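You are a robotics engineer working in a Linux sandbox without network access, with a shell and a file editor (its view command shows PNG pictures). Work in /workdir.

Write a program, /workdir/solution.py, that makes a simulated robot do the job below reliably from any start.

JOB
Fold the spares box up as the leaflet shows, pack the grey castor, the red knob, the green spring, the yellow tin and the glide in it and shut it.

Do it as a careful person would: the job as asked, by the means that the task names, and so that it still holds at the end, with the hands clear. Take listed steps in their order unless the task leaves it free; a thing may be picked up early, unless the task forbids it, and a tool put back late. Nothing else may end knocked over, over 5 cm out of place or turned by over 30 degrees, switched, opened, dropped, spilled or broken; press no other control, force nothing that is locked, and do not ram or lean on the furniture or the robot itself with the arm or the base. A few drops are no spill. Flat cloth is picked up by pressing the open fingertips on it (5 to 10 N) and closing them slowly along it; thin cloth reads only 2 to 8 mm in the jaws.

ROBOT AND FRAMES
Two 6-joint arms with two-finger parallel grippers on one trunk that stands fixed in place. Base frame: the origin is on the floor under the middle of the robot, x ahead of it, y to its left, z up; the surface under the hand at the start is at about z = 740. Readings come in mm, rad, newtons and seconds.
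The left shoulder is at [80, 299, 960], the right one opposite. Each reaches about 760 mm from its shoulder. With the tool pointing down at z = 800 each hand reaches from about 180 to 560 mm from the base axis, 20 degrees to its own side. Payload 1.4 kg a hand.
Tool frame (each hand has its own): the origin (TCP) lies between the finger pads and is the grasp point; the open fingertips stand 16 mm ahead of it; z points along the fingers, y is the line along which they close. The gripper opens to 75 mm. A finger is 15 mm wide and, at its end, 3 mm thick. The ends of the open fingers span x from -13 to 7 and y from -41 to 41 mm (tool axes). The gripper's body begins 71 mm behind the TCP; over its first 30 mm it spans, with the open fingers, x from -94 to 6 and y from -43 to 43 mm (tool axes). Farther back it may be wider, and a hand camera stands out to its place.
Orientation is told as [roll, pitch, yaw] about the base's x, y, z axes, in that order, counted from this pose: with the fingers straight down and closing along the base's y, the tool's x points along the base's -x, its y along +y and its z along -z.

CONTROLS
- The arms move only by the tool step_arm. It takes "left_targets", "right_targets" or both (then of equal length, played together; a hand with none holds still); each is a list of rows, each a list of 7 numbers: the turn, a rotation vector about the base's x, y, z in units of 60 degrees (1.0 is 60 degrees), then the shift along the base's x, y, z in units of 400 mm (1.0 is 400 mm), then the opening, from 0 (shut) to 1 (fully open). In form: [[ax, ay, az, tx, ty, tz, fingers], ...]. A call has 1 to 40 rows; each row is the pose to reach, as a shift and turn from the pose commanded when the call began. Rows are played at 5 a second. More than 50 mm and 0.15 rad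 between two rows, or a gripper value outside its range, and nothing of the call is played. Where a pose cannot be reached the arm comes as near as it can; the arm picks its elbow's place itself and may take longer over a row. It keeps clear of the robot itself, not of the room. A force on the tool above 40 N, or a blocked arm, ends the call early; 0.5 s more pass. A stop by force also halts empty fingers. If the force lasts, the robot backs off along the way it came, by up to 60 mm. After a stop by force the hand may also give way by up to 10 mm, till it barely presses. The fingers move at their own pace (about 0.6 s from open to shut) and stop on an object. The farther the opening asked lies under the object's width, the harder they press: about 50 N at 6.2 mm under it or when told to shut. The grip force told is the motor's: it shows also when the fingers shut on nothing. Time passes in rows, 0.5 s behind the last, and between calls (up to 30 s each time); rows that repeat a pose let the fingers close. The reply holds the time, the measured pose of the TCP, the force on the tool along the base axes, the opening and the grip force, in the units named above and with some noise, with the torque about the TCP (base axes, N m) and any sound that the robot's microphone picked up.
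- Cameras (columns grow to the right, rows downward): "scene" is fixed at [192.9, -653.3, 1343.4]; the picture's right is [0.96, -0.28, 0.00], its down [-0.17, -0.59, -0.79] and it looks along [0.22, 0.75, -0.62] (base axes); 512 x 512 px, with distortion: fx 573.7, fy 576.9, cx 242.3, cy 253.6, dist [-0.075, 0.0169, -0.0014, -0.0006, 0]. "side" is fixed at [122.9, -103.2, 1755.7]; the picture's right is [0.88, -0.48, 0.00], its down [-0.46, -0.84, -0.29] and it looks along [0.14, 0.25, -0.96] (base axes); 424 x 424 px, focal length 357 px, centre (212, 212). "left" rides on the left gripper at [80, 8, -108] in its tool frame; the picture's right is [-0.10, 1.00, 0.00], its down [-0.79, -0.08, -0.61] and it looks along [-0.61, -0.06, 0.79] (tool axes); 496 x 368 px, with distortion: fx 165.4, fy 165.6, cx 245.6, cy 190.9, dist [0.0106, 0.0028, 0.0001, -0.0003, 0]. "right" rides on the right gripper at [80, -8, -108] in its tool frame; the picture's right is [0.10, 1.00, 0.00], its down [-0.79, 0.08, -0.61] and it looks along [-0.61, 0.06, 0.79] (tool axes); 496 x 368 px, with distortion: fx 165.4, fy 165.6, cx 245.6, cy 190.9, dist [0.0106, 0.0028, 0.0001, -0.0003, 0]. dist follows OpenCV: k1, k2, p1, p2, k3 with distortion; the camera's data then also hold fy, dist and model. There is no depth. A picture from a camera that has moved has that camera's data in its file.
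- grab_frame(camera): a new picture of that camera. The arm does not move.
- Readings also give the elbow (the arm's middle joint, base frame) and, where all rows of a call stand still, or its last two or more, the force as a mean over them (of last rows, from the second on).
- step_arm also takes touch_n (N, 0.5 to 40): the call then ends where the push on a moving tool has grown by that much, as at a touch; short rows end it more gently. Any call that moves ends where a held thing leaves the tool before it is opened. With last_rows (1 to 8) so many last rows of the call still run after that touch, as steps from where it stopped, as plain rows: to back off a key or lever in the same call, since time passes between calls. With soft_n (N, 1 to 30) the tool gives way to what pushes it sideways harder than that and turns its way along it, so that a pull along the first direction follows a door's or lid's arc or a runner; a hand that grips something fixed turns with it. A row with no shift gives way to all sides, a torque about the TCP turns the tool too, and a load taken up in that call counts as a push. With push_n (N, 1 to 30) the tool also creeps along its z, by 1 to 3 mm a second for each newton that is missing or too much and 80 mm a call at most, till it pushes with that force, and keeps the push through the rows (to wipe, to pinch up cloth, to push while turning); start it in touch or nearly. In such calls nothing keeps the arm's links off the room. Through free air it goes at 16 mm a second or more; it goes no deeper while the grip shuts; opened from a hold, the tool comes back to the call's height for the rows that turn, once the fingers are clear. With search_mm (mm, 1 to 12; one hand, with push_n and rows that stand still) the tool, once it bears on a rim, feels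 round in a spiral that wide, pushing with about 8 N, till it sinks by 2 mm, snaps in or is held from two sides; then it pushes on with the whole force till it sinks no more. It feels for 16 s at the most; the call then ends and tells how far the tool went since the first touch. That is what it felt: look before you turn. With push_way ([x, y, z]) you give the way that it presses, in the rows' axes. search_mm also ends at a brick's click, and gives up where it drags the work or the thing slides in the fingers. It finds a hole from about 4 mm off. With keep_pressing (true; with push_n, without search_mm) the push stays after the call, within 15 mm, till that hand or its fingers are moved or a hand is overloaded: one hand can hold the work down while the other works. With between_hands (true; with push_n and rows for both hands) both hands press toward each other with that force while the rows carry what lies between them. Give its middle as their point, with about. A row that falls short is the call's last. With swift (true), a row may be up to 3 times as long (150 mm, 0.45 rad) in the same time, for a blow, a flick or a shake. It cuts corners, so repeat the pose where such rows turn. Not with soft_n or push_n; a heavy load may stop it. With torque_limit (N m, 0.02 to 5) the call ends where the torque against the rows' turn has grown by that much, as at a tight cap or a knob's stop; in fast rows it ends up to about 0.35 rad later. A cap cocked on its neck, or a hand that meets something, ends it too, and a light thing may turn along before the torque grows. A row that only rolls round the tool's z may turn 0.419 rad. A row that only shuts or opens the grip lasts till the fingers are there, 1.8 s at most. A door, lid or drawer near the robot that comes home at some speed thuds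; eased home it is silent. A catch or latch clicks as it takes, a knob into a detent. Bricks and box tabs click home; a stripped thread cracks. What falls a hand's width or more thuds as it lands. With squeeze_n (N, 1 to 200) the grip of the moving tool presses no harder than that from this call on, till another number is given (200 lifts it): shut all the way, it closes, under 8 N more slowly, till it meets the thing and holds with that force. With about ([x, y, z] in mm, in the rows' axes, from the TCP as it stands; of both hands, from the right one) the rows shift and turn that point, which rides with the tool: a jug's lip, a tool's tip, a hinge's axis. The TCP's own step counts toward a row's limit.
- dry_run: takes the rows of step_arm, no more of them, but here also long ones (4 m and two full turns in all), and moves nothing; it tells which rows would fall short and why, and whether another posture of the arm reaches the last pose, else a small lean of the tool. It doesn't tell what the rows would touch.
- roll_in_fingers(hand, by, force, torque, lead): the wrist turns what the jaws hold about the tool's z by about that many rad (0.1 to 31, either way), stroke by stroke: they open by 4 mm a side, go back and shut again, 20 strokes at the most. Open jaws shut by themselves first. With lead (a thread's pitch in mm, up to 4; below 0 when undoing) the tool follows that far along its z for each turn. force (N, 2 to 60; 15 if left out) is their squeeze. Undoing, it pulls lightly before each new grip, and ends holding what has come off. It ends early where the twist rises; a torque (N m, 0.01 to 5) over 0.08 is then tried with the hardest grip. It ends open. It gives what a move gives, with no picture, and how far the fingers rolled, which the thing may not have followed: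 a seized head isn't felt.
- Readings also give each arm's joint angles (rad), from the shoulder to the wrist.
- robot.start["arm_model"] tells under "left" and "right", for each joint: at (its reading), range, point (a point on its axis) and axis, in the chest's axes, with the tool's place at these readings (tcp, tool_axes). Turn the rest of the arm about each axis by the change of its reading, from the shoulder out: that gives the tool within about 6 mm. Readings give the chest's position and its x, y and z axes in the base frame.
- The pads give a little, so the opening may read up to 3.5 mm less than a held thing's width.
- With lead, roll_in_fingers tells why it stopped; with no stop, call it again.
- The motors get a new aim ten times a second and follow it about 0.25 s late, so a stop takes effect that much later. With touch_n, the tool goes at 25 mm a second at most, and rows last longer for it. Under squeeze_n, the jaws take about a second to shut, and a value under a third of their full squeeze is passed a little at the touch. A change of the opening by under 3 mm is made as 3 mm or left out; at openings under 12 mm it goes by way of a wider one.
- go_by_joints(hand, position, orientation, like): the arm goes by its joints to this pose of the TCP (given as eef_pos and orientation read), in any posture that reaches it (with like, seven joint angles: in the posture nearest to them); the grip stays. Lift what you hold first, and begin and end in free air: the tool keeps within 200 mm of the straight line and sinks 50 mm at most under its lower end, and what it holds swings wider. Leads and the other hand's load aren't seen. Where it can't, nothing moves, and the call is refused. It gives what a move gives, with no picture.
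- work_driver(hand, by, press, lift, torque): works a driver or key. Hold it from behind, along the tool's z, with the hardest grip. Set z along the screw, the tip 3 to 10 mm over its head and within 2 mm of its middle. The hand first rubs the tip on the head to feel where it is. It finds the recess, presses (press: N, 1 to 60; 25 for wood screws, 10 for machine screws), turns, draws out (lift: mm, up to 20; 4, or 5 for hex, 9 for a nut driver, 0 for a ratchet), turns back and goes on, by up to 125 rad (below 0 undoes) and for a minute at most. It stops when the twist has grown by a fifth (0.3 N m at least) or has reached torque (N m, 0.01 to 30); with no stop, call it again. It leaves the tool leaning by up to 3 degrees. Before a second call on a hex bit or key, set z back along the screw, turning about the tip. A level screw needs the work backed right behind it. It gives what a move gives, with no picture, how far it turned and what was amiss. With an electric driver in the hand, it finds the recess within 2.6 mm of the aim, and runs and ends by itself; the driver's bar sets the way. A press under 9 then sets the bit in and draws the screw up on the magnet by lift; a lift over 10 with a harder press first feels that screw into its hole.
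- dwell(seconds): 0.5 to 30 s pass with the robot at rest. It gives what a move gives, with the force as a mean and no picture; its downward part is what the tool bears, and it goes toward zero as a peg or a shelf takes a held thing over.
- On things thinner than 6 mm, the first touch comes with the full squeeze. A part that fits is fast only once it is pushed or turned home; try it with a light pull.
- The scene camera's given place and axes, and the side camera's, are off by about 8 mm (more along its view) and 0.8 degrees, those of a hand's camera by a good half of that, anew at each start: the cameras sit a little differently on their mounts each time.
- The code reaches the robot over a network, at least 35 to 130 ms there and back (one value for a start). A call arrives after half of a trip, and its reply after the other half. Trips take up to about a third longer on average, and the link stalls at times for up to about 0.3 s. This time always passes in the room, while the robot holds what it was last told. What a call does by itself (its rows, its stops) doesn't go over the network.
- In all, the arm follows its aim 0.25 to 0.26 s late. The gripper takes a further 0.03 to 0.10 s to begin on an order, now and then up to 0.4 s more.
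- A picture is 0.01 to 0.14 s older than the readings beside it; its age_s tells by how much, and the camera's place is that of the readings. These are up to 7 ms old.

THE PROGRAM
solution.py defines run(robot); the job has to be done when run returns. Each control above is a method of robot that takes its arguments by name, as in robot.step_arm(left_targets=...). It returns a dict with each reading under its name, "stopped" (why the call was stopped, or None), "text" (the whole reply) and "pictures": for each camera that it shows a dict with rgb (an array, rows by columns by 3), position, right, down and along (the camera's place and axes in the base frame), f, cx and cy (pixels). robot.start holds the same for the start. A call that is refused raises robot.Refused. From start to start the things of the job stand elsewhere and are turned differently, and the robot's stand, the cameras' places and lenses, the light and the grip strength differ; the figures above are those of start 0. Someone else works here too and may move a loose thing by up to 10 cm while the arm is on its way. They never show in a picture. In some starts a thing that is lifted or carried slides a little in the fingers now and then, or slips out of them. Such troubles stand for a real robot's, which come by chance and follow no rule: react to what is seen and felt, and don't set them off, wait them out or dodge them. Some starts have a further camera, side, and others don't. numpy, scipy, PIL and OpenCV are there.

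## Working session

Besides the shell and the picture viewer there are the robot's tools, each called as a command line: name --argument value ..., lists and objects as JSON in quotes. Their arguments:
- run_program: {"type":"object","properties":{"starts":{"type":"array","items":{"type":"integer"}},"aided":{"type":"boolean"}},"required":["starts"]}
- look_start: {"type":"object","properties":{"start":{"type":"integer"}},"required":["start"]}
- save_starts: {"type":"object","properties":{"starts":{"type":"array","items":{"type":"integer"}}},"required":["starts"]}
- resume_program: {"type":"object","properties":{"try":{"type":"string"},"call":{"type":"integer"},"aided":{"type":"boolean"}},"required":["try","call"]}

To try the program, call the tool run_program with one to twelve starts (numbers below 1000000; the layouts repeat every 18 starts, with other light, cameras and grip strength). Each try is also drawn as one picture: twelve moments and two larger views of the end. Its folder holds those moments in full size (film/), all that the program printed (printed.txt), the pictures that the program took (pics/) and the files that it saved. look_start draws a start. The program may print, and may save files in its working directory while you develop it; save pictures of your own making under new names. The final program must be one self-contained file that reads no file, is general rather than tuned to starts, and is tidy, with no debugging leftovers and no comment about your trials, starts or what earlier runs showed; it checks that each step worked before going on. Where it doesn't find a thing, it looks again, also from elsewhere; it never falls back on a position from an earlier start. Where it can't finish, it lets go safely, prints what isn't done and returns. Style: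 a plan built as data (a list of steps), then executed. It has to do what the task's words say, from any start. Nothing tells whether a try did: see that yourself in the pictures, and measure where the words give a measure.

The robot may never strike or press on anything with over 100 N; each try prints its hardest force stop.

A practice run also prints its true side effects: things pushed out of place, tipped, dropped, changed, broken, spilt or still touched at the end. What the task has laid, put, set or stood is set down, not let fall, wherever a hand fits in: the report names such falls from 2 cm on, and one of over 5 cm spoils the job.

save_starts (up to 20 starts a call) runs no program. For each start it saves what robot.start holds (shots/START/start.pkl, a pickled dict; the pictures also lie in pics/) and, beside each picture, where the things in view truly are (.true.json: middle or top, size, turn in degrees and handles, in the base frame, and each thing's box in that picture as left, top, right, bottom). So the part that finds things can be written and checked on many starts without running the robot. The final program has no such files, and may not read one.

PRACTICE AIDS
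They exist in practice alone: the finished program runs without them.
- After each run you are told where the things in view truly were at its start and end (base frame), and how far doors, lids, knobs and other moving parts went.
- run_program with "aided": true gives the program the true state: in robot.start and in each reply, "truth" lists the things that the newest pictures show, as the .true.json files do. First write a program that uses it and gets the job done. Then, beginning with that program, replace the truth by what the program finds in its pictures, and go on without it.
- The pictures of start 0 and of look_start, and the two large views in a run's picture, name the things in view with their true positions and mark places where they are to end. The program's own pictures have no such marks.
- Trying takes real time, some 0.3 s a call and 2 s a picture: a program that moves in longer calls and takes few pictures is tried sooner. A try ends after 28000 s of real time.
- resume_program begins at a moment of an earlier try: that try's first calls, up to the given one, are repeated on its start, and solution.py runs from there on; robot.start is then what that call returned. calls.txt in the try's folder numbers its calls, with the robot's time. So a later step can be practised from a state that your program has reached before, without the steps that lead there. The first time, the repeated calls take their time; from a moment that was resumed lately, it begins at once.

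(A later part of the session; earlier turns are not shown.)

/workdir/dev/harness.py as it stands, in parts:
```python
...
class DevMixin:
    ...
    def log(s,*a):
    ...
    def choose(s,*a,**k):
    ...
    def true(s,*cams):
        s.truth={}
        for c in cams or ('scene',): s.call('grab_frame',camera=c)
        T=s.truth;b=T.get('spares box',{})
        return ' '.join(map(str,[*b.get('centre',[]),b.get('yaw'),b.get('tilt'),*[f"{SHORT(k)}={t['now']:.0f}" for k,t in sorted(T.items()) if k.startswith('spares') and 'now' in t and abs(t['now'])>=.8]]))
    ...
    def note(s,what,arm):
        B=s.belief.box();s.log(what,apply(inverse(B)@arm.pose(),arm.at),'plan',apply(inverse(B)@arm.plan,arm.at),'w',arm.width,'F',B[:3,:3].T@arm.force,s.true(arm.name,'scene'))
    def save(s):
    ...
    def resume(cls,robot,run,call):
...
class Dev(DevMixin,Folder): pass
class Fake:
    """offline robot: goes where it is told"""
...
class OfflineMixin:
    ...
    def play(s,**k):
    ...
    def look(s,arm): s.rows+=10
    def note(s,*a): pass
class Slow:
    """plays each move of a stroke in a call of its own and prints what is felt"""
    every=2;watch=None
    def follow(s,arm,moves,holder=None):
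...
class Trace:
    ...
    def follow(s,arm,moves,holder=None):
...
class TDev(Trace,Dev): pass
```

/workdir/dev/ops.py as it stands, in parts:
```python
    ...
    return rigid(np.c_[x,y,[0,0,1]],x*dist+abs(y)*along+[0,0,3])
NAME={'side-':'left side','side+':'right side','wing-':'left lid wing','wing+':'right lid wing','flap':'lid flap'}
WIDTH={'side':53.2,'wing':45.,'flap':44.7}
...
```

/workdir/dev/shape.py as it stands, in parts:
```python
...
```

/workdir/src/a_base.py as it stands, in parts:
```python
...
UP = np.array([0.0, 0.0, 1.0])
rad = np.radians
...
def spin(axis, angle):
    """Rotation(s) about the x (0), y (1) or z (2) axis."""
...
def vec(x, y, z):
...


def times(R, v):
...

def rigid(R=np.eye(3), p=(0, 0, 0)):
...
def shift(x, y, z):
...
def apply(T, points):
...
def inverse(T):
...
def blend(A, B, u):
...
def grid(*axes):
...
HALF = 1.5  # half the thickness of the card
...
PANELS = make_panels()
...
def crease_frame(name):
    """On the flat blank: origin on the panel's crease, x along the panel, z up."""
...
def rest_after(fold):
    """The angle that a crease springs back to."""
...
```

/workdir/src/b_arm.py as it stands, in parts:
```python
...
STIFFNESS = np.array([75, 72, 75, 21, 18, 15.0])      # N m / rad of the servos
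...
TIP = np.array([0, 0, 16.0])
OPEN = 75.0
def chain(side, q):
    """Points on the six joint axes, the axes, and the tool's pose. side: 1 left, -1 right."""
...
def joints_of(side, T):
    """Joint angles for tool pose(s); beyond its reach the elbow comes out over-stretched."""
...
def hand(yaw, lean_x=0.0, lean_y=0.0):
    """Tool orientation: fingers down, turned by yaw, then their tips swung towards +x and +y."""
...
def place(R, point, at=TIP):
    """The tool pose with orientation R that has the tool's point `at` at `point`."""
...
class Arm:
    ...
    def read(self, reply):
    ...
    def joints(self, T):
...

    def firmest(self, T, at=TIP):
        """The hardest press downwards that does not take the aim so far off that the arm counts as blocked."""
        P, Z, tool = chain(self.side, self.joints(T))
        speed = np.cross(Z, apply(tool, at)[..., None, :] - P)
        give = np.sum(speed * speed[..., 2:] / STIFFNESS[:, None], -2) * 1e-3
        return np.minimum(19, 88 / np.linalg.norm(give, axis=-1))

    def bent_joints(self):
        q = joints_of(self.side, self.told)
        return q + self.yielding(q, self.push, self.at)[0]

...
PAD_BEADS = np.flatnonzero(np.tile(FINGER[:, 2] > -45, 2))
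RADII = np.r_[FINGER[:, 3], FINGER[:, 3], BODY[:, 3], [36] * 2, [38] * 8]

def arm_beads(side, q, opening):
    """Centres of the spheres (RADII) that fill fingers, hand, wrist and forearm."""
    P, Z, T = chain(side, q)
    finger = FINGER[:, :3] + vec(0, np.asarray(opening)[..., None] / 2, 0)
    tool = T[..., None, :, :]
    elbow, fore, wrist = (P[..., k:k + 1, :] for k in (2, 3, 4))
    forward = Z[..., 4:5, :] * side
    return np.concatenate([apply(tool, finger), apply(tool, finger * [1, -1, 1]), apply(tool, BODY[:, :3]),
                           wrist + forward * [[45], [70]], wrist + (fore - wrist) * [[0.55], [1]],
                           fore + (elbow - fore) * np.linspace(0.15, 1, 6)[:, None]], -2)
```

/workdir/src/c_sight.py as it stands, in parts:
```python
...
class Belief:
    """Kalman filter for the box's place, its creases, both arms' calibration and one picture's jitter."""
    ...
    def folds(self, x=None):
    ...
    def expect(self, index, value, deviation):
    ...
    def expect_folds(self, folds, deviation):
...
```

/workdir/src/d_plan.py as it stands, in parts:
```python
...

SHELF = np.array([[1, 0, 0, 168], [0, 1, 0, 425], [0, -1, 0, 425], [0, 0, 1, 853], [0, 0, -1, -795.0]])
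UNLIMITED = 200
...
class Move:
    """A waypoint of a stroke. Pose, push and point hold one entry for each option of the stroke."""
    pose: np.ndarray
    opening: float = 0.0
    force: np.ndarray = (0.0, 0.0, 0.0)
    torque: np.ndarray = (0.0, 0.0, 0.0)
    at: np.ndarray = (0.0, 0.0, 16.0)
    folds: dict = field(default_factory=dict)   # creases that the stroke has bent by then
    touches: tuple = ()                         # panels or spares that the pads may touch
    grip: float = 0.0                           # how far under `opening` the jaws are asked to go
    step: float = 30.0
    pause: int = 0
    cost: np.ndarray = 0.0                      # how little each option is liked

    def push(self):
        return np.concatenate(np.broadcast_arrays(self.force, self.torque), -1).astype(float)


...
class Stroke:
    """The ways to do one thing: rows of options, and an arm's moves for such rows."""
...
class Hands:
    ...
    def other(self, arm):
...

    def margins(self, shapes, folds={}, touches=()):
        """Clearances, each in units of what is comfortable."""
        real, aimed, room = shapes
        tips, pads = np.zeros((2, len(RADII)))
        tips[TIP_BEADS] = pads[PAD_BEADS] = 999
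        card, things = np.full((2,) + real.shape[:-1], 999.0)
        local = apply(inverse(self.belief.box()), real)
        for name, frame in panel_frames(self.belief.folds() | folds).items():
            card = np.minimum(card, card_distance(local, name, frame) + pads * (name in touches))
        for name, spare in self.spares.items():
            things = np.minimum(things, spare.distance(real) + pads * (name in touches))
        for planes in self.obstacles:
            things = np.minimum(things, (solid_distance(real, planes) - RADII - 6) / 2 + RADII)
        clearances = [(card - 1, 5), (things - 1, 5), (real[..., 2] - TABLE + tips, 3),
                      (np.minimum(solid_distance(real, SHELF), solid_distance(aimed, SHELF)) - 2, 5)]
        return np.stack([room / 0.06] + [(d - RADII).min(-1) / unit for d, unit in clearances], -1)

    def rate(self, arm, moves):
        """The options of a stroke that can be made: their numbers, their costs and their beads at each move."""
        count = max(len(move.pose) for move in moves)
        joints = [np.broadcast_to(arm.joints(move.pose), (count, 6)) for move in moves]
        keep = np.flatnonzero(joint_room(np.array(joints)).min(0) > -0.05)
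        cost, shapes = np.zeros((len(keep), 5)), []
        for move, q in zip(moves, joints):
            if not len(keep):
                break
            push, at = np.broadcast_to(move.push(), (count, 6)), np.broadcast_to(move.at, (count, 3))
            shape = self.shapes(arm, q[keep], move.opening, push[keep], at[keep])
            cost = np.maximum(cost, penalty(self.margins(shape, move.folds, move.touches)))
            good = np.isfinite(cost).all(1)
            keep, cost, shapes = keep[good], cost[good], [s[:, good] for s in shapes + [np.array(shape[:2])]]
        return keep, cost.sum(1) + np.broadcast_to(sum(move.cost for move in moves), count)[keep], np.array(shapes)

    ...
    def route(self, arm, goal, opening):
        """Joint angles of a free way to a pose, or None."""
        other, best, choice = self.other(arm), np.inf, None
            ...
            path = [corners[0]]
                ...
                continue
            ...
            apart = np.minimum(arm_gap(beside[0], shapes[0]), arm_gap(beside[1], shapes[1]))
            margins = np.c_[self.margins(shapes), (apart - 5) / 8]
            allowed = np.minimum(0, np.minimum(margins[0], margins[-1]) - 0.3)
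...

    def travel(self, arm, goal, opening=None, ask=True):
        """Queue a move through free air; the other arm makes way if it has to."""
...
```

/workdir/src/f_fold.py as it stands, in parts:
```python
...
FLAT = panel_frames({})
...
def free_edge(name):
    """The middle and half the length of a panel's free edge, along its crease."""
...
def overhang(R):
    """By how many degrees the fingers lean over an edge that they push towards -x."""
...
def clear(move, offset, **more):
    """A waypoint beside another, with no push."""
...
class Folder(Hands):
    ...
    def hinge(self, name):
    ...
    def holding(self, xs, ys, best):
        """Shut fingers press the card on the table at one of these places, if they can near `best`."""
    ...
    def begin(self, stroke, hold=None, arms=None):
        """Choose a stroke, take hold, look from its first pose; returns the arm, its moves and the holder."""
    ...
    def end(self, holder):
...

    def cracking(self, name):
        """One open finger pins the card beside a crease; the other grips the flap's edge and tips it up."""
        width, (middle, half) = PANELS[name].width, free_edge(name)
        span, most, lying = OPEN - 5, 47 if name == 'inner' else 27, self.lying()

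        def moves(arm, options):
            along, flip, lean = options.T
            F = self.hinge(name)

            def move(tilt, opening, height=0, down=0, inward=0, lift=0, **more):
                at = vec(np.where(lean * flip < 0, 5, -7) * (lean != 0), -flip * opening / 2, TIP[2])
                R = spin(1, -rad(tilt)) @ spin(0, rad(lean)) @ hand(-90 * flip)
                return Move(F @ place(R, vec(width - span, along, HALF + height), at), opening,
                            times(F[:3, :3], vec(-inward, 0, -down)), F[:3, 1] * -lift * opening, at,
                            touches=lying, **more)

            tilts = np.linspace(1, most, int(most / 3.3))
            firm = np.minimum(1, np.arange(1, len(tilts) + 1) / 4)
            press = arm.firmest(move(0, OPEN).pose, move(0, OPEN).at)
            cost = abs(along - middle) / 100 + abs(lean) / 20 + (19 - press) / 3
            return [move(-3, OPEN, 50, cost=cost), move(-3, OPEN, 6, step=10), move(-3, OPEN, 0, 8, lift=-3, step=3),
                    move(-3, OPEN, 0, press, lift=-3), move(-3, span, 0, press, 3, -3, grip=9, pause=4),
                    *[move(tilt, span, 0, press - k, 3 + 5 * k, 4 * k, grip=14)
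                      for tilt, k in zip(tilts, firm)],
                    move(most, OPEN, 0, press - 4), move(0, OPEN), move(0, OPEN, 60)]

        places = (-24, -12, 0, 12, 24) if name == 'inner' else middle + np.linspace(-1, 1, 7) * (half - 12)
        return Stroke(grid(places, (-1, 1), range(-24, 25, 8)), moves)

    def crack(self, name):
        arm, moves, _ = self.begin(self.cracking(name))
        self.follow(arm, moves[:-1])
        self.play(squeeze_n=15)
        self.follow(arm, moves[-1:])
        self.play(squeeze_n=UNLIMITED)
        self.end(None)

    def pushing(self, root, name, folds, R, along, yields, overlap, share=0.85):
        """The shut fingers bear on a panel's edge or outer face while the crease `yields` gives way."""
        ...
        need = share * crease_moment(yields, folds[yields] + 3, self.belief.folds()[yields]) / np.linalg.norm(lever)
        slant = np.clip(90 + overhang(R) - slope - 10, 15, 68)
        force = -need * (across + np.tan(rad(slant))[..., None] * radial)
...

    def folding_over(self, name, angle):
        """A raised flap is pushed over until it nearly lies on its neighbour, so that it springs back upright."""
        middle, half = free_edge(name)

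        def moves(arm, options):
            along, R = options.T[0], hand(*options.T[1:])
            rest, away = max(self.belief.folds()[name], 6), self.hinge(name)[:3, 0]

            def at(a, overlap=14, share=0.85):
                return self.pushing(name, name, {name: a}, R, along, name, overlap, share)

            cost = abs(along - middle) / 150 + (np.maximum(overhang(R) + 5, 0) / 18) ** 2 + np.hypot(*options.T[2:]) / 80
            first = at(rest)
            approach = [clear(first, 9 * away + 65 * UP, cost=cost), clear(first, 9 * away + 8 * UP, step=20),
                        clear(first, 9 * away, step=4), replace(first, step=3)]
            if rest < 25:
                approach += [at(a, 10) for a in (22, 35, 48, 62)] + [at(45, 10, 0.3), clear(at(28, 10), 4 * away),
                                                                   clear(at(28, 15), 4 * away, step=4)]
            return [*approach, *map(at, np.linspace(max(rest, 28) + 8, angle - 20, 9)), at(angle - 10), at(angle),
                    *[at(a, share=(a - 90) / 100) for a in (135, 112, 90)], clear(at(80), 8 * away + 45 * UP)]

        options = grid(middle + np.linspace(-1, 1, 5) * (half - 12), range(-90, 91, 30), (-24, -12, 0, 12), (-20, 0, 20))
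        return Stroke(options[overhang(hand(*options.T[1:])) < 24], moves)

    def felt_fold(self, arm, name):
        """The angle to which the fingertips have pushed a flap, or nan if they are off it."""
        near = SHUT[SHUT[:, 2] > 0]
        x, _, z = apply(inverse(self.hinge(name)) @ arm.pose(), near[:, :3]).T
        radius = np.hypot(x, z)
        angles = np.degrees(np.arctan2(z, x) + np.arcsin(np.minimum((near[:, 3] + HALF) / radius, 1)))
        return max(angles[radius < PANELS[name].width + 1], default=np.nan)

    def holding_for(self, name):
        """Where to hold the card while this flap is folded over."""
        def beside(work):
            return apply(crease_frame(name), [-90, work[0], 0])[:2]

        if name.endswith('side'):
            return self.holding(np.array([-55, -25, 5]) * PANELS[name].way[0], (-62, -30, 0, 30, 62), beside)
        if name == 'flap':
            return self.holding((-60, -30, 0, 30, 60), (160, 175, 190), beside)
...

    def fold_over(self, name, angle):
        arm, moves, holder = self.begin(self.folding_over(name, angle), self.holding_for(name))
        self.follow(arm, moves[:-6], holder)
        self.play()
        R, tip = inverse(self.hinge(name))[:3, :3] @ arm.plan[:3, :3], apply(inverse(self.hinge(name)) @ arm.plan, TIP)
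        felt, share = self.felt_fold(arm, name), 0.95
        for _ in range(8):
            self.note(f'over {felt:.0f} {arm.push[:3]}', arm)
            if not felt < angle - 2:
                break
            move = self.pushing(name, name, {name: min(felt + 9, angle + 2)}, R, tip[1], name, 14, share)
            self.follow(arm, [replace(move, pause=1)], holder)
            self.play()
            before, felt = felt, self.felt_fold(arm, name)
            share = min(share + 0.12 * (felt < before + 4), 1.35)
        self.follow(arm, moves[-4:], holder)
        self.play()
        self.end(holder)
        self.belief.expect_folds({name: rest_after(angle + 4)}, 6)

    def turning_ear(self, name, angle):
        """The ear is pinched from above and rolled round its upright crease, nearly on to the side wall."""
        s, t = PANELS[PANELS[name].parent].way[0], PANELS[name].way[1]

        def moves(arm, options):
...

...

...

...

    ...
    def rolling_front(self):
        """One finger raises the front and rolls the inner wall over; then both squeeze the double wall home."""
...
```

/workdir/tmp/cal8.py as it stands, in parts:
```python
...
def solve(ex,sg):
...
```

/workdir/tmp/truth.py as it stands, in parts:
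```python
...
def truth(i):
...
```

View /workdir/tmp/a.png

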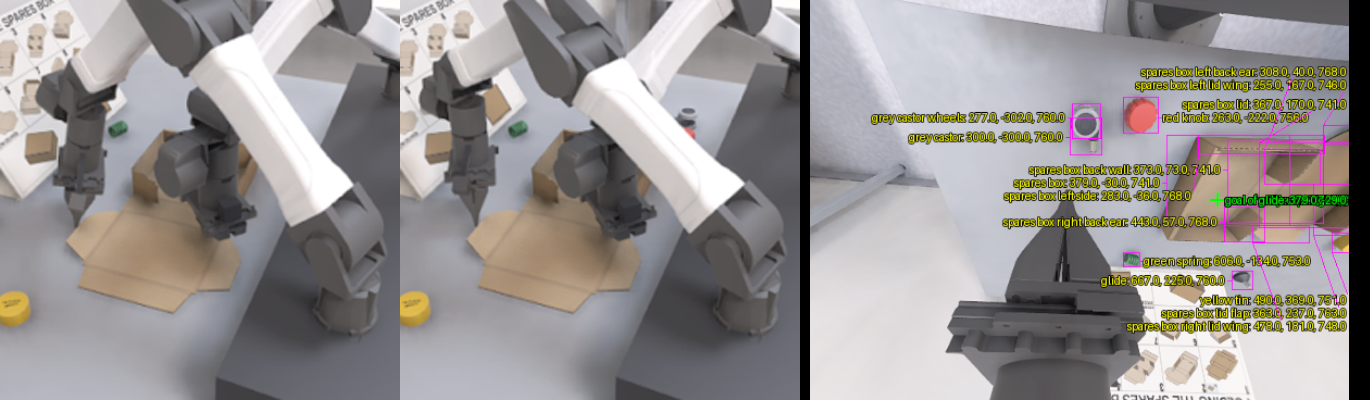

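```bash
cd /workdir && python - <<'E'
p='src/b_arm.py';s=open(p).read()
a=s.index("    def firmest(");b=s.index("    def bent_joints(")
s=s[:a]+'''    def softness(self, T, at=TIP):
        """The matrix of how far (mm / N) a point of the tool gives way."""
        P, Z, tool = chain(self.side, self.joints(T))
        speed = np.cross(Z, apply(tool, at)[..., None, :] - P)
        return np.swapaxes(speed, -1, -2) @ (speed / STIFFNESS[:, None]) * 1e-3

    def firmest(self, T, at=TIP):
        """The hardest press downwards that does not take the aim so far off that the arm counts as blocked."""
        return np.minimum(19, 88 / np.linalg.norm(self.softness(T, at)[..., 2], axis=-1))

'''+s[b:]
open(p,'w').write(s)

p='src/f_fold.py';s=open(p).read()
a=s.index("    def cracking(");b=s.index("    def pushing(")
s=s[:a]+'''    def cracking(self, name):
        """One open finger pins the card beside a crease; the other grips the flap's edge and tips it up."""
        width, (middle, half) = PANELS[name].width, free_edge(name)
        span, lying = OPEN - 5, self.lying()

        def moves(arm, options):
            along, flip, lean, most = options.T
            F = self.hinge(name)

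            def move(tilt, opening, height=0, down=0, inward=0, lift=0, **more):
                at = vec(np.where(lean * flip < 0, 5, -7) * (lean != 0), -flip * opening / 2, TIP[2])
                R = spin(1, -rad(tilt)) @ spin(0, rad(lean)) @ hand(-90 * flip)
                return Move(F @ place(R, vec(width - span, along, HALF + height), at), opening,
                            times(F[:3, :3], vec(-inward, 0, -down)), F[:3, 1] * -lift * opening, at,
                            touches=lying, **more)

            press = arm.firmest(move(0, OPEN).pose, move(0, OPEN).at)
            cost = abs(along - middle) / 100 + abs(lean) / 20 + (19 - press) / 3 + (47 - most) / 25
            tips = [move(most * u, span, 0, press - k, 4 + 4 * k, 4 * k, grip=22)
                    for u, k in zip(np.linspace(0.06, 1, 10), np.minimum(1, np.arange(1, 11) / 4))]
            return [move(-3, OPEN, 50, cost=cost), move(-3, OPEN, 6, step=10), move(-3, OPEN, 0, 8, lift=-3, step=3),
                    move(-3, OPEN, 0, press, lift=-3), move(-3, span, 0, press, 4, -3, grip=12, pause=4), *tips,
                    move(most, OPEN, 0, press - 4), move(0, OPEN), move(0, OPEN, 60)]

        if name == 'inner':
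            return Stroke(grid(range(-24, 25, 12), (-1, 1), range(-24, 25, 8), [47]), moves)
        return Stroke(grid(middle + np.linspace(-1, 1, 5) * (half - 12), (-1, 1), range(-24, 25, 8), (27, 37, 47)), moves)

    def crack(self, name):
        arm, moves, _ = self.begin(self.cracking(name))
        self.follow(arm, moves[:-1])
        self.play(squeeze_n=self.SQ)
        self.follow(arm, moves[-1:])
        self.play(squeeze_n=UNLIMITED)
        self.end(None)
    SQ = 12

'''+s[b:]
a=s.index("    def folding_over(");b=s.index("    def holding_for(")
s=s[:a]+'''    def folding_over(self, name, angle):
        """A raised flap is pushed over until it nearly lies on its neighbour, so that it springs back upright."""
        middle, half = free_edge(name)

        def moves(arm, options):
            along, R = options.T[0], hand(*options.T[1:])
            rest, away = max(self.belief.folds()[name], 6), self.hinge(name)[:3, 0]
            path = [self.pushing(name, name, {name: a}, R, along, name, 14) for a in np.linspace(rest, angle, 9)]
            cost = abs(along - middle) / 150 + (np.maximum(overhang(R) + 5, 0) / 18) ** 2 + np.hypot(*options.T[2:]) / 80
            return [clear(path[0], 9 * away + 65 * UP, cost=cost), clear(path[0], 9 * away + 8 * UP, step=20),
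                    clear(path[0], 9 * away, step=4), *path]

        options = grid(middle + np.linspace(-1, 1, 5) * (half - 12), range(-90, 91, 30), (-24, -12, 0, 12), (-20, 0, 20))
        return Stroke(options[overhang(hand(*options.T[1:])) < 24], moves)

    def drive(self, arm, holder, path, angles, lead=15):
        """Push along a path of moves no faster than the card follows; returns the angle that was reached."""
        tips = np.array([apply(move.pose, move.at) for move in path])
        reached, share, stuck = angles[0], 1.0, 0
        self.follow(arm, [replace(path[0], force=path[0].force / 2, step=3, pause=1)], holder)
        for tried in range(int(np.ptp(angles) / 8) + 6):
            self.play()
            here = apply(arm.pose(), arm.at)
            now = np.argmin(np.linalg.norm(tips - here, axis=1) + 99 * (abs(angles - reached) > 60))
            gained, reached = angles[now] - reached, angles[now]
            self.note(f'drive {reached:.0f} share {share:.1f}', arm)
            stuck = (stuck + 1) * (gained < 2 and tried > 0)
            if reached > angles[-1] - 2 or stuck > 3:
                break
            if tried:
                share = np.clip(share + np.interp(gained / lead, [0.1, 0.6, 1, 1.5], [0.3, 0, 0, -0.3]), 0.4, 2.2)
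            goal = np.argmin(abs(angles - reached - lead))
            stray = here - tips[now]
            stray *= max(0.5, 1 - 2 / max(np.linalg.norm(stray), 1e-3))
            ahead, force = tips[goal] + stray - here, share * path[goal].force
            soft = arm.softness(arm.plan, arm.at)
            scale = min(1, 26 / np.linalg.norm(force + np.linalg.solve(soft, ahead)), 90 / np.linalg.norm(ahead + soft @ force))
            pose = place(path[goal].pose[:3, :3], here + scale * ahead, arm.at)
            self.follow(arm, [replace(path[goal], pose=pose, force=scale * force, step=8)], holder)
        self.play()
        return reached

'''+s[b:]
a=s.index("    def fold_over(");b=s.index("    def turning_ear(")
s=s[:a]+'''    def fold_over(self, name, angle):
        arm, moves, holder = self.begin(self.folding_over(name, angle), self.holding_for(name))
        local, away = inverse(self.hinge(name)) @ moves[0].pose, self.hinge(name)[:3, 0]
        rest = max(self.belief.folds()[name], 6)

        def at(a, overlap=14, share=1.0):
            return self.pushing(name, name, {name: a}, local[:3, :3], apply(local, TIP)[1], name, overlap, share)

        self.follow(arm, moves[:3], holder)
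        if rest < 22:
            angles, overlap = np.arange(rest, 62, 1.0), PANELS[name].width * np.sin(rad(rest)) + 1
            reached = self.drive(arm, holder, [at(a, overlap) for a in angles], angles)
            rest = max(rest, rest_after(reached))
            self.follow(arm, [at((rest + reached) / 2, overlap, 0.3), clear(at(rest, overlap), 7 * away),
                              clear(at(rest), 7 * away, step=4)], holder)
        angles = np.arange(rest, angle + 1, 1.0)
        reached = self.drive(arm, holder, [at(a) for a in angles], angles)
        back = np.linspace(reached, rest_after(reached) - 8, 4)[1:]
        self.follow(arm, [*[at(a, share=u) for a, u in zip(back, (0.4, 0.15, 0))], clear(at(back[-1]), 8 * away + 45 * UP)], holder)
        self.play()
        self.end(holder)
        self.belief.expect_folds({name: rest_after(reached + 2)}, 6)

'''+s[b:]
open(p,'w').write(s)
p='dev/harness.py';s=open(p).read()
s=s.replace("""s.log(what,apply(inverse(B)@arm.pose(),arm.at),'plan',apply(inverse(B)@arm.plan,arm.at),'w',arm.width,'F',B[:3,:3].T@arm.force,s.true(arm.name,'scene'))""",
"""I=lambda v:np.round(v).astype(int);t=s.true(arm.name).split(' ');w=getattr(s,'watch',None)
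        s.log(what,I(apply(inverse(B)@arm.pose(),arm.at)),'plan',I(apply(inverse(B)@arm.plan,arm.at)),'w%.0f'%arm.width,'F',I(-B[:3,:3].T@arm.force),I(B[:3,:3].T@arm.push[:3]),*[x for x in t if not w or x.startswith(w)])""")
s=s.replace("    def note(s,*a): pass\n","    def note(s,*a): pass\n    def drive(s,arm,holder,path,angles,lead=0): s.follow(arm,path[::12]+path[-1:],holder);s.play();return angles[-1]\n")
open(p,'w').write(s)
E
cat > tmp/dbg.py <<'E'
import sys; sys.path.insert(0,'/workdir/dev')
from harness import *
class O(OfflineMixin,Dev): pass
J=O.resume(Fake(),'040',290);J.belief.expect_folds({'right wing':18},1)
J.fold_over('right wing',170)
for n in ('left wing','flap'):
    J.crack(n);J.belief.expect_folds({n:14},1);J.fold_over(n,170)
E
python tmp/dbg.py
```

```text
290 choose 1.86 ('left', array([197.3, -60. ,   0. ,   0. ]), array([-60., 142., 135.,   0.,   0.])) 0.6s
290 choose 0.44 ('left', array([-217.,   -1.,    0.,   47.]), None) 0.2s
290 choose 5.5 ('left', array([-217.,  -90.,   12.,   20.]), array([  0., 200.,   0.,   0.,  28.])) 0.2s
290 choose 0.36 ('left', array([31.7,  1. ,  0. , 47. ]), None) 0.1s
290 choose 1.76 ('left', array([  0., -90., -24.,   0.]), array([-30., 160., -45.,   0.,   0.])) 0.5s
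```

```bash
cd /workdir && cat > solution.py <<'E'
import sys; sys.path.insert(0,'/workdir/dev')
from harness import *
def run(robot):
    J=TDev.resume(robot,'040',290);J.belief.expect_folds({'right wing':18},1);J.watch='Rwing'
    J.fold_over('right wing',171);J.log('folded',J.true('left','right','scene'));J.save()
    for n,a,J.watch in (('left wing',171,'Lwing'),('flap',176,'flap')):
        J.crack(n);t=J.true('left','right','scene');J.log('cracked',t);J.belief.expect_folds({n:J.truth['spares box '+n.replace('wing','lid wing').replace('flap','lid flap')]['now']},3);J.save()
        J.fold_over(n,a);J.log('folded',J.true('left','right','scene'));J.save()
E
```

```text
(no output)
```

resume_program --try "040_start4" --call 290 --aided true

```text
start 4: the program crashed; ended at 448 s after 1 calls; force stops 0; side effects: none; picture: runs/041_start4/film.png
truly, at the start (base frame, mm): spares box middle [380.0, -38.0, 741.0], turned 2.0 degrees; grey castor middle [300.0, -300.0, 760.0], turned -85.0 degrees; spares box inside top [380.0, -37.0, 743.0], turned 2.0 degrees; red knob middle [263.0, -222.0, 756.0], turned -17.0 degrees; green spring middle [606.0, -134.0, 753.0], turned 162.0 degrees; yellow tin middle [490.0, 369.0, 751.0], turned 37.0 degrees; glide middle [667.0, 225.0, 760.0], turned 63.0 degrees; spares box wall top middle [386.0, -171.0, 741.0], turned to -0.0 degrees (shut 90.0, open 0.0); spares box front wall middle [384.0, -142.0, 741.0], turned to -0.0 degrees (shut 90.0, open 0.0); spares box inner wall middle [387.0, -201.0, 741.0], turned to -0.0 degrees (shut 90.0, open 0.0); spares box left front ear middle [262.0, -146.0, 741.0], turned to -0.0 degrees (shut 90.0, open 0.0); grey castor wheels middle [277.0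, -302.0, 760.0], turned to -0.0 degrees (shut 0.0, open 360.0); spares box right front ear middle [507.0, -136.0, 741.0], turned to -0.0 degrees (shut 90.0, open 0.0); spares box left side middle [257.0, -43.0, 741.0], turned to 0.0 degrees (shut 90.0, open 0.0); spares box left lid wing middle [260.0, 162.0, 741.0], turned to 0.0 degrees (shut 90.0, open 0.0); spares box lid middle [373.0, 163.0, 741.0], turned to 0.0 degrees (shut 90.0, open 0.0)
truly, at the end (base frame, mm): spares box middle [380.0, -33.0, 742.0], turned 4.0 degrees; grey castor middle [300.0, -300.0, 760.0], turned -85.0 degrees; spares box inside top [380.0, -31.0, 743.0], turned 4.0 degrees; red knob middle [263.0, -222.0, 756.0], turned -17.0 degrees; green spring middle [606.0, -134.0, 753.0], turned 162.0 degrees; yellow tin middle [490.0, 369.0, 751.0], turned 37.0 degrees; glide middle [667.0, 225.0, 760.0], turned 63.0 degrees; spares box left back ear middle [308.0, 37.0, 768.0], turned to 87.1 degrees (shut 90.0, open 0.0); spares box right lid wing middle [477.0, 179.0, 748.0], turned to 18.0 degrees (shut 90.0, open 0.0); spares box back wall middle [373.0, 70.0, 742.0], turned to -0.1 degrees (shut 90.0, open 0.0); spares box left lid wing middle [254.0, 163.0, 742.0], turned to 0.4 degrees (shut 90.0, open 0.0); spares box lid middle [366.0, 168.0, 741.0], turned to 0.1 degrees (shut 90.0, open 0.0); spares box right back ear middle [443.0, 55.0, 768.0], turned to 70.0 degrees (shut 90.0, open 0.0); spares box left side middle [283.0, -40.0, 768.0], turned to 89.4 degrees (shut 90.0, open 0.0); spares box lid flap middle [360.0, 261.0, 742.0], turned to 0.3 degrees (shut 90.0, open 0.0); spares box right side middle [476.0, -27.0, 768.0], turned to 89.4 degrees (shut 90.0, open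 0.0)
truly, parts that move: spares box wall top turns from 90 (shut) to 0 (open) degrees: -0 at the start, -0 to 81.5 on the way, 81.5 at the end; spares box front wall turns from 90 (shut) to 0 (open) degrees: -0 at the start, -0 to 89.5 on the way, 89.5 at the end; spares box inner wall turns from 90 (shut) to 0 (open) degrees: -0 at the start, -0 to 97.7 on the way, 97.7 at the end; spares box left front ear turns from 90 (shut) to 0 (open) degrees: -0 at the start, -0 to -0 on the way, -0 at the end; grey castor wheels turns from 0 (shut) to 360 (open) degrees: -0 at the start, -0 to -0 on the way, -0 at the end; spares box right front ear turns from 90 (shut) to 0 (open) degrees: -0 at the start, -0 to -0 on the way, -0 at the end; spares box left side turns from 90 (shut) to 0 (open) degrees: 0 at the start, 0 to 89.4 on the way, 89.4 at the end; spares box left lid wing turns from 90 (shut) to 0 (open) degrees: 0 at the start, 0 to 0.4 on the way, 0.4 at the end
290 choose 1.9 ('left', array([197.3, -60. ,   0. ,   0. ]), array([-60., 142., 135.,   0.,   0.])) 0.5s
291 !! None ['right hand out of reach, approached as far as the arm can: row 3 (row 3: the arm would meet the other arm; short by 12.0 mm and 0.0 rad)']
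Traceback (most recent call last):
  File "solution.py", line 5, in run
    J.fold_over('right wing',171);J.log('folded',J.true('left','right','scene'));J.save()
    ~~~~~~~~~~~^^^^^^^^^^^^^^^^^^
  File "/workdir/src/f_fold.py", line 201, in fold_over
    arm, moves, holder = self.begin(self.folding_over(name, angle), self.holding_for(name))
                         ~~~~~~~~~~^^^^^^^^^^^^^^^^^^^^^^^^^^^^^^^^^^^^^^^^^^^^^^^^^^^^^^^^
  File "/workdir/src/f_fold.py", line 74, in begin
    self.play()
    ~~~~~~~~~^^
  File "/workdir/src/d_plan.py", line 90, in play
    raise Trouble(f'a move was cut short: {reply["stopped"] or "out of reach"}')
a_base.Trouble: a move was cut short: out of reach
```

```bash
cd /workdir && cat > tmp/dbg.py <<'E'
import sys; sys.path.insert(0,'/workdir/dev')
from harness import *
J=Dev.resume(Fake(),'040',290)
l,r=J.arms
hold=J.holding_for('right wing');m=hold.moves(r,np.array([-60.,142,135,0,0]))
J.travel(r,m[0].pose,0)
L=arm_beads(1,joints_of(1,l.aim),0);print(l.aim[:3,3],chain(1,joints_of(1,l.aim))[0][2:5])
for T,o in r.rows:
    q=joints_of(-1,T);R=arm_beads(-1,q,0)
    d=np.linalg.norm(L[:,None]-R,axis=-1)-RADII[:,None]-RADII
    i,j=np.unravel_index(d.argmin(),d.shape);print(T[:3,3],round(d.min()),i,j,L[i],R[j])
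E
python tmp/dbg.py; cat tmp/dry.py | head -30
```

```text
[485.1 181.1 830.4] [[ 276.5  223.  1120.3]
 [ 509.4  140.2 1069.8]
 [ 508.9  140.4  995.8]]
[314.5 108.8 787.3] 35 69 64 [ 316.1  208.9 1111.7] [ 285.   143.2 1027.4]
[321.  106.2 811.9] 18 69 64 [ 316.1  208.9 1111.7] [ 290.7  140.7 1051.8]
[322.6 104.6 836.6] 6 69 64 [ 316.1  208.9 1111.7] [ 291.4  139.1 1076.3]
import sys;sys.path.insert(0,'dev')
from shape import *
import re,collections
D=pickle.load(open('runs/019_start13/dry.pkl','rb'))
def dist(gl,gr,A,B):
    qa,qb=joints_of(1,A),joints_of(-1,B)
    if qa is None or qb is None: return None
    Sa,Sb=spheres(1,qa,gl),spheres(-1,qb,gr)
    return min(((np.linalg.norm(a[:,None,:3]-b[None,:,:3],axis=2)-a[:,None,3]-b[None,:,3]).min(),'-'.join(sorted((i,j)))) for i,a in Sa.items() for j,b in Sb.items())
S=collections.defaultdict(list);S2=collections.defaultdict(list)
for gl,gr,A,B,t in D:
    m=re.findall(r'\(row (\d+): the arm would meet the (other arm|robot.s body); short by ([\d.]+)',t)
    if not m: continue
    k=min(int(x[0]) for x in m)-1
    if k<1: continue
    if B is not None:
        a,b=dist(gl,gr,A[k-1],B[k-1]),dist(gl,gr,A[k],B[k])
        if a and b: S[b[1]].append((round(a[0]),round(b[0])))
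    else:
        T=A[k].copy();T[0,3]+=min(10,float(m[0][2]));q=joints_of(1,T)
        if q is None: continue
        def sd(v):
            e=np.c_[v[:,0]-155,abs(v[:,2]-824)-29];return (np.linalg.norm(np.maximum(e,0),axis=1)+np.minimum(e.max(1),0)-v[:,3]).min()
        d,n=min((sd(v),n) for n,v in spheres(1,q,gl).items());S2[n].append((round(d),round(T[1,3])))
for k,v in S.items(): v=np.array(v);print(k,len(v),'free min',np.sort(v[:,0])[:4],'blocked max',np.sort(v[:,1])[-4:])
for k,v in S2.items(): print(k,sorted(v))
```

```bash
cd /workdir && python - <<'E'
p='src/b_arm.py';s=open(p).read()
s=s.replace("[36] * 2, [38] * 8]","[36] * 2, [38] * 5, [42, 48, 52], [50, 46, 44, 44]]")
s=s.replace("elbow, fore, wrist = (P[..., k:k + 1, :] for k in (2, 3, 4))","shoulder, elbow, fore, wrist = (P[..., k:k + 1, :] for k in (1, 2, 3, 4))")
s=s.replace("fore + (elbow - fore) * np.linspace(0.15, 1, 6)[:, None]], -2)","fore + (elbow - fore) * np.linspace(0.15, 1, 6)[:, None],\n                           elbow + (shoulder - elbow) * np.linspace(0.18, 0.72, 4)[:, None]], -2)")
s=s.replace("hand, wrist and forearm.","hand, wrist and arm.")
open(p,'w').write(s)
p='src/d_plan.py';s=open(p).read()
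s=s.replace("margins = np.c_[self.margins(shapes), (apart - 5) / 8]","margins = np.c_[self.margins(shapes), (apart - (5 if other.push.any() else 25)) / 8]")
open(p,'w').write(s)
E
sed -i 's/^J=Dev.resume.*/class O(OfflineMixin,Dev): pass\nJ=O.resume(Fake(),"040",290);J.belief.expect_folds({"right wing":18},1);J.fold_over("right wing",170)\nfor n in ("left wing","flap"): J.crack(n);J.belief.expect_folds({n:14},1);J.fold_over(n,170)\nsys.exit()/' tmp/dbg.py; python tmp/dbg.py
```

```text
290 choose 1.93 ('left', array([217., -60.,   0.,   0.]), array([-60., 142., 135.,   0.,   0.])) 0.5s
290 choose 0.44 ('left', array([-217.,   -1.,    0.,   47.]), None) 0.2s
290 choose 5.5 ('left', array([-217.,  -90.,   12.,   20.]), array([  0., 200.,   0.,   0.,  28.])) 0.2s
290 choose 0.36 ('left', array([31.7,  1. ,  0. , 47. ]), None) 0.1s
290 choose 1.76 ('left', array([  0., -90., -24.,   0.]), array([-30., 160., -45.,   0.,   0.])) 0.5s
```

resume_program --try "040_start4" --call 290 --aided true

```text
start 4: the program crashed; ended at 525 s after 66 calls; force stops 0; side effects: spares pack lid is still touched; picture: runs/042_start4/film.png
truly, at the start (base frame, mm): spares box middle [380.0, -38.0, 741.0], turned 2.0 degrees; grey castor middle [300.0, -300.0, 760.0], turned -85.0 degrees; spares box inside top [380.0, -37.0, 743.0], turned 2.0 degrees; red knob middle [263.0, -222.0, 756.0], turned -17.0 degrees; green spring middle [606.0, -134.0, 753.0], turned 162.0 degrees; yellow tin middle [490.0, 369.0, 751.0], turned 37.0 degrees; glide middle [667.0, 225.0, 760.0], turned 63.0 degrees; spares box wall top middle [386.0, -171.0, 741.0], turned to -0.0 degrees (shut 90.0, open 0.0); spares box front wall middle [384.0, -142.0, 741.0], turned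 to -0.0 degrees (shut 90.0, open 0.0); spares box inner wall middle [387.0, -201.0, 741.0], turned to -0.0 degrees (shut 90.0, open 0.0); spares box left front ear middle [262.0, -146.0, 741.0], turned to -0.0 degrees (shut 90.0, open 0.0); grey castor wheels middle [277.0, -302.0, 760.0], turned to -0.0 degrees (shut 0.0, open 360.0); spares box right front ear middle [507.0, -136.0, 741.0], turned to -0.0 degrees (shut 90.0, open 0.0); spares box left side middle [257.0, -43.0, 741.0], turned to 0.0 degrees (shut 90.0, open 0.0); spares box left lid wing middle [260.0, 162.0, 741.0], turned to 0.0 degrees (shut 90.0, open 0.0); spares box lid middle [373.0, 163.0, 741.0], turned to 0.0 degrees (shut 90.0, open 0.0)
truly, at the end (base frame, mm): spares box middle [380.0, -34.0, 741.0], turned 3.0 degrees; grey castor middle [300.0, -300.0, 760.0], turned -85.0 degrees; spares box inside top [380.0, -32.0, 743.0], turned 3.0 degrees; red knob middle [263.0, -222.0, 756.0], turned -17.0 degrees; green spring middle [606.0, -134.0, 753.0], turned 162.0 degrees; yellow tin middle [490.0, 369.0, 751.0], turned 37.0 degrees; glide middle [667.0, 225.0, 760.0], turned 63.0 degrees; spares box lid middle [368.0, 167.0, 741.0], turned to 0.1 degrees (shut 90.0, open 0.0); spares box back wall middle [374.0, 69.0, 741.0], turned to -0.1 degrees (shut 90.0, open 0.0); spares box left lid wing middle [257.0, 164.0, 747.0], turned to 15.8 degrees (shut 90.0, open 0.0); spares box right lid wing middle [456.0, 175.0, 761.0], turned to 101.6 degrees (shut 90.0, open 0.0); spares box right back ear middle [444.0, 53.0, 768.0], turned to 70.1 degrees (shut 90.0, open 0.0); spares box left back ear middle [308.0, 37.0, 768.0], turned to 87.1 degrees (shut 90.0, open 0.0); spares box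 lid flap middle [363.0, 260.0, 742.0], turned to 0.3 degrees (shut 90.0, open 0.0); spares box left side middle [284.0, -40.0, 768.0], turned to 89.4 degrees (shut 90.0, open 0.0); spares box right side middle [477.0, -28.0, 768.0], turned to 89.3 degrees (shut 90.0, open 0.0)
truly, parts that move: spares box wall top turns from 90 (shut) to 0 (open) degrees: -0 at the start, -0 to 81.5 on the way, 81.5 at the end; spares box front wall turns from 90 (shut) to 0 (open) degrees: -0 at the start, -0 to 89.5 on the way, 89.5 at the end; spares box inner wall turns from 90 (shut) to 0 (open) degrees: -0 at the start, -0 to 97.6 on the way, 97.6 at the end; spares box left front ear turns from 90 (shut) to 0 (open) degrees: -0 at the start, -0 to -0 on the way, -0 at the end; grey castor wheels turns from 0 (shut) to 360 (open) degrees: -0 at the start, -0 to -0 on the way, -0 at the end; spares box right front ear turns from 90 (shut) to 0 (open) degrees: -0 at the start, -0 to -0 on the way, -0 at the end; spares box left side turns from 90 (shut) to 0 (open) degrees: 0 at the start, 0 to 89.4 on the way, 89.4 at the end; spares box left lid wing turns from 90 (shut) to 0 (open) degrees: 0 at the start, 0 to 15.8 on the way, 15.8 at the end
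 [-8  0  1] Rwing=48
318 drive 54 share 1.0 [124 219  20] plan [125 218  23] w0 F [-8  0 -1] [-7  0  1] Rwing=61
320 drive 76 share 1.0 [109 219  25] plan [115 218  27] w0 F [-4  0 -1] [-7  0  1] Rwing=80
322 drive 94 share 0.7 [ 97 219  24] plan [ 98 219  28] w0 F [-4 -1 -3] [-8  0 -2] Rwing=98
324 drive 95 share 0.6 [ 96 218  21] plan [ 88 219  26] w0 F [-8  0 -4] [-6  0 -4] Rwing=101
326 drive 122 share 0.9 [ 87 218  16] plan [ 87 218  23] w0 F [-8  1 -4] [-9  0 -6] Rwing=140
328 drive 158 share 0.6 [ 81 219   7] plan [ 78 218  13] w0 F [-7  1 -5] [-4  0 -7] Rwing=172
330 drive 163 share 0.4 [ 82 218   6] plan [ 72 218   1] w0 F [ -2   0 -10] [ 0  0 -6] Rwing=172
332 drive 162 share 0.6 [ 81 218   6] plan [ 73 218   2] w0 F [  1  -2 -10] [ 1  0 -9] Rwing=172
334 drive 162 share 0.9 [ 81 218   6] plan [ 73 218   2] w0 F [ -4   0 -15] [  1   0 -13] Rwing=172
336 drive 160 share 1.2 [ 82 218   7] plan [ 72 218   2] w0 F [  0   0 -19] [  1   0 -18] Rwing=172
338 drive 161 share 1.5 [ 81 218   7] plan [ 72 218   1] w0 F [  1   0 -26] [  2   0 -22] Rwing=172
343 folded 380.0 -33.0 742.0 4.0 0 Lbe=87 Lside=89 Rbe=70 Rwing=102 Rside=89
343 saved t 490.9
343 choose 0.72 ('left', array([-207.2,   -1. ,    0. ,   47. ]), None) 0.2s
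351 cracked 380.0 -34.0 742.0 3.0 0 Lbe=87 Lwing=16 Lside=89 Rbe=70 Rwing=102
351 saved t 509.5
351 choose 6.03 ('left', array([-197.3,  -90. ,   12. ,   20. ]), array([  0., 170.,   0.,   0.,  28.])) 0.2s
356 !! None ["left hand out of reach, approached as far as the arm can: row 16 (row 16: the arm would meet the robot's body; short by 9.0 mm and 0.087 rad)"]
Traceback (most recent call last):
  File "solution.py", line 8, in run
    J.fold_over(n,a);J.log('folded',J.true('left','right','scene'));J.save()
    ~~~~~~~~~~~^^^^^
  File "/workdir/src/f_fold.py", line 201, in fold_over
    arm, moves, holder = self.begin(self.folding_over(name, angle), self.holding_for(name))
                         ~~~~~~~~~~^^^^^^^^^^^^^^^^^^^^^^^^^^^^^^^^^^^^^^^^^^^^^^^^^^^^^^^^
  File "/workdir/src/f_fold.py", line 83, in begin
    self.play()
    ~~~~~~~~~^^
  File "/workdir/src/d_plan.py", line 90, in play
    raise Trouble(f'a move was cut short: {reply["stopped"] or "out of reach"}')
a_base.Trouble: a move was cut short: out of reach
```

```bash
cd /workdir && cut -c1-200 runs/042_start4/printed.txt | head -12
```

```text
290 choose 1.97 ('left', array([217., -60.,   0.,   0.]), array([-60., 142., 135.,   0.,   0.])) 0.5s
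298 drive 18 share 1.0 [146 215   1] plan [142 217   0] w0 F [-6  1  0] [-1  0  0] Rwing=18
300 drive 26 share 1.0 [142 215   6] plan [140 216  10] w0 F [-11   1   2] [-6  0  1] Rwing=23
302 drive 35 share 1.0 [139 215  13] plan [135 216  16] w0 F [-13   2   0] [-8  0  1] Rwing=32
304 drive 42 share 1.0 [135 215  18] plan [130 216  21] w0 F [-10   1   0] [-8  0  1] Rwing=40
306 drive 48 share 1.1 [132 215  21] plan [126 216  25] w0 F [-13   1   0] [-8  0  1] Rwing=46
308 drive 52 share 1.2 [129 215  23] plan [123 216  26] w0 F [-4 -3 -1] [-9  0  1] Rwing=51
310 drive 54 share 1.4 [128 215  25] plan [123 216  26] w0 F [-11   0  -2] [-10   0   1] Rwing=54
312 drive 61 share 1.7 [123 216  28] plan [123 216  27] w0 F [-11   0  -3] [-12   0   1] Rwing=63
314 drive 27 share 1.0 [139 220   3] plan [140 217   6] w0 F [-1 -1  0] [-2  0  0] Rwing=31
316 drive 40 share 1.0 [132 219  14] plan [133 219  14] w0 F [-10   0  -1] [-8  0  1] Rwing=48
318 drive 54 share 1.0 [124 219  20] plan [125 218  23] w0 F [-8  0 -1] [-7  0  1] Rwing=61
```

```bash
cd /workdir && python - <<'E'
p='src/d_plan.py';s=open(p).read()
s=s.replace("""    grip: float = 0.0 ""","""    box: np.ndarray = None                      # where the stroke has dragged the box by then
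    grip: float = 0.0 """)
s=s.replace("def margins(self, shapes, folds={}, touches=()):","def margins(self, shapes, folds={}, touches=(), box=None):")
s=s.replace("local = apply(inverse(self.belief.box()), real)","local = apply(inverse(self.belief.box() if box is None else box), real)")
s=s.replace("self.margins(shape, move.folds, move.touches)","self.margins(shape, move.folds, move.touches, move.box)")
s=s.replace("[1, 0, 0, 168]","[1, 0, 0, 172]")
open(p,'w').write(s)
p='src/f_fold.py';s=open(p).read()
s=s.replace("slope - 10, 15, 68)","slope - 10, 0, 68)")
s=s.replace("stray *= max(0.5, 1 - 2 / max(np.linalg.norm(stray), 1e-3))","stray *= np.interp(reached, [60, 90], [0.8, 0.3])")
s+='''
    def dragging(self, goal):
        """A standing wall is pinched from above and led to where the box is to lie."""
        folds, start = self.belief.folds(), self.belief.box()
        walls = [name for name in ('left side', 'right side', 'front') if folds[name] > 75]
        frames = np.array([start @ FLAT[name] @ crease_frame(name) for name in walls])
        touches = (*walls, 'top', 'inner', *[name for name in CREASES if name.endswith('ear')])

        def moves(arm, options):
            wall, along, flip, lean = options.T
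            double = np.array([name == 'front' for name in walls])[wall.astype(int)]
            grasp = frames[wall.astype(int)] @ place(spin(0, rad(lean)) @ hand(90 * flip), vec(-3.5 * double, along, 32))

            def move(u, opening, height=0, **more):
                box = blend(start, goal, u)
                return Move(shift(0, 0, height) @ box @ inverse(start) @ grasp, opening, touches=touches, box=box, **more)

            return [move(0, 36, 55, cost=abs(along) / 100 + abs(lean) / 30), move(0, 36, step=12), move(0, 6, grip=6, pause=3),
                    *[move(u, 6, 1.5, grip=6, step=12) for u in (0.1, 0.4, 0.7, 1)], move(1, 6, grip=6, pause=1),
                    move(1, 36, pause=2), move(1, 36, 55)]

        return Stroke(grid(range(len(walls)), (-25, 0, 25), (-1, 1), range(-24, 25, 12)), moves)

    def drag(self, goal):
        arm, moves, _ = self.begin(self.dragging(goal))
        self.follow(arm, moves[1:])
        self.play()
        self.belief.expect(Belief.PLACE, [*goal[:2, 3], np.arctan2(goal[1, 0], goal[0, 0])], [5, 5, 0.05])
'''
s=s.replace("""        folds, start = self.belief.folds(), self.belief.box()
        walls = [name for name in ('left side', 'right side', 'front') if folds[name] > 75]
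        frames = np.array([start @ FLAT[name] @ crease_frame(name) for name in walls])
""","""        walls = [name for name in ('left side', 'right side', 'front') if self.belief.folds()[name] > 75]
""").replace("""            double = np.array(""","""            start, frames = self.belief.box(), np.array([self.hinge(name) for name in walls])
            double = np.array(""")
open(p,'w').write(s)
E
cat > tmp/map.py <<'E'
import sys; sys.path.insert(0,'/workdir/dev')
from harness import *
class O(OfflineMixin,Dev): verbose=False
J=O(Fake());R={}
ears={n:86 for n in CREASES if 'ear' in n}
def S(**k): J.belief.expect_folds({n:0 for n in CREASES}|{a.replace('_',' '):b for a,b in k.items()},1)
def earhold(): return J.holding((-50, 0, 50), (-165, -105, -40, 0, 40, 105, 165), lambda work: (0, 0))
for yaw in (0,-15,15):
 for x in range(340,481,20):
  for y in (-170,-120,-70,-20,30):
    J.belief.x[:3]=[x,y,rad(yaw)];c={}
    for n,o in (('left side','right side'),('right side','left side')):
        J.belief.expect_folds({k:0 for k in CREASES}|{o:90,o[:-4]+'front ear':-22,o[:-4]+'back ear':-22},1)
        c['c '+n]=J.choose(J.cracking(n))[0];J.belief.expect_folds({n:14},1);c['f '+n]=J.choose(J.folding_over(n,152),J.holding_for(n))[0]
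    J.belief.expect_folds({'left side':90,'right side':90}|{k:-22 for k in ears},1)
    c['c inner']=J.choose(J.cracking('inner'))[0]
    for n in ears: c[n]=J.choose(J.turning_ear(n,162),earhold())[0]
    J.belief.expect_folds(ears|{'top':8},1)
    c['roll']=J.choose(J.rolling_front(),J.holding((-50, -25, 0, 25, 50), (15, 35, 55), lambda work: (0, 0)))[0]
    J.belief.expect_folds({'front':90,'top':82,'inner':98},1)
    for n in ('left wing','right wing','flap'):
        c['c '+n]=J.choose(J.cracking(n))[0];J.belief.expect_folds({n:14},1);c['f '+n]=J.choose(J.folding_over(n,168),J.holding_for(n))[0];J.belief.expect_folds({n:95},1)
    R[x,y,yaw]=c;pickle.dump(R,open('/workdir/tmp/map.pkl','wb'))
E
(OMP_NUM_THREADS=1 nohup python tmp/map.py > tmp/map.log 2>&1 &) 
cat > solution.py <<'E'
import sys; sys.path.insert(0,'/workdir/dev')
from harness import *
def run(robot):
    J=TDev.resume(robot,'042',351);J.belief.expect_folds({'right wing':102},1);J.watch='Lwing'
    J.drag(rigid(spin(2,rad(-5)),[425,-40,TABLE]));J.log('dragged',J.true('left','right','scene'));J.save()
    J.fold_over('left wing',163);J.log('folded',J.true('left','right','scene'));J.save()
    for n,a,J.watch in (('flap',176,'flap'),):
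        J.crack(n);t=J.true('left','right','scene');J.log('cracked',t);J.belief.expect_folds({n:J.truth['spares box '+n.replace('wing','lid wing').replace('flap','lid flap')]['now']},3);J.save()
        J.fold_over(n,a);J.log('folded',J.true('left','right','scene'));J.save()
E
```

```text
(no output)
```

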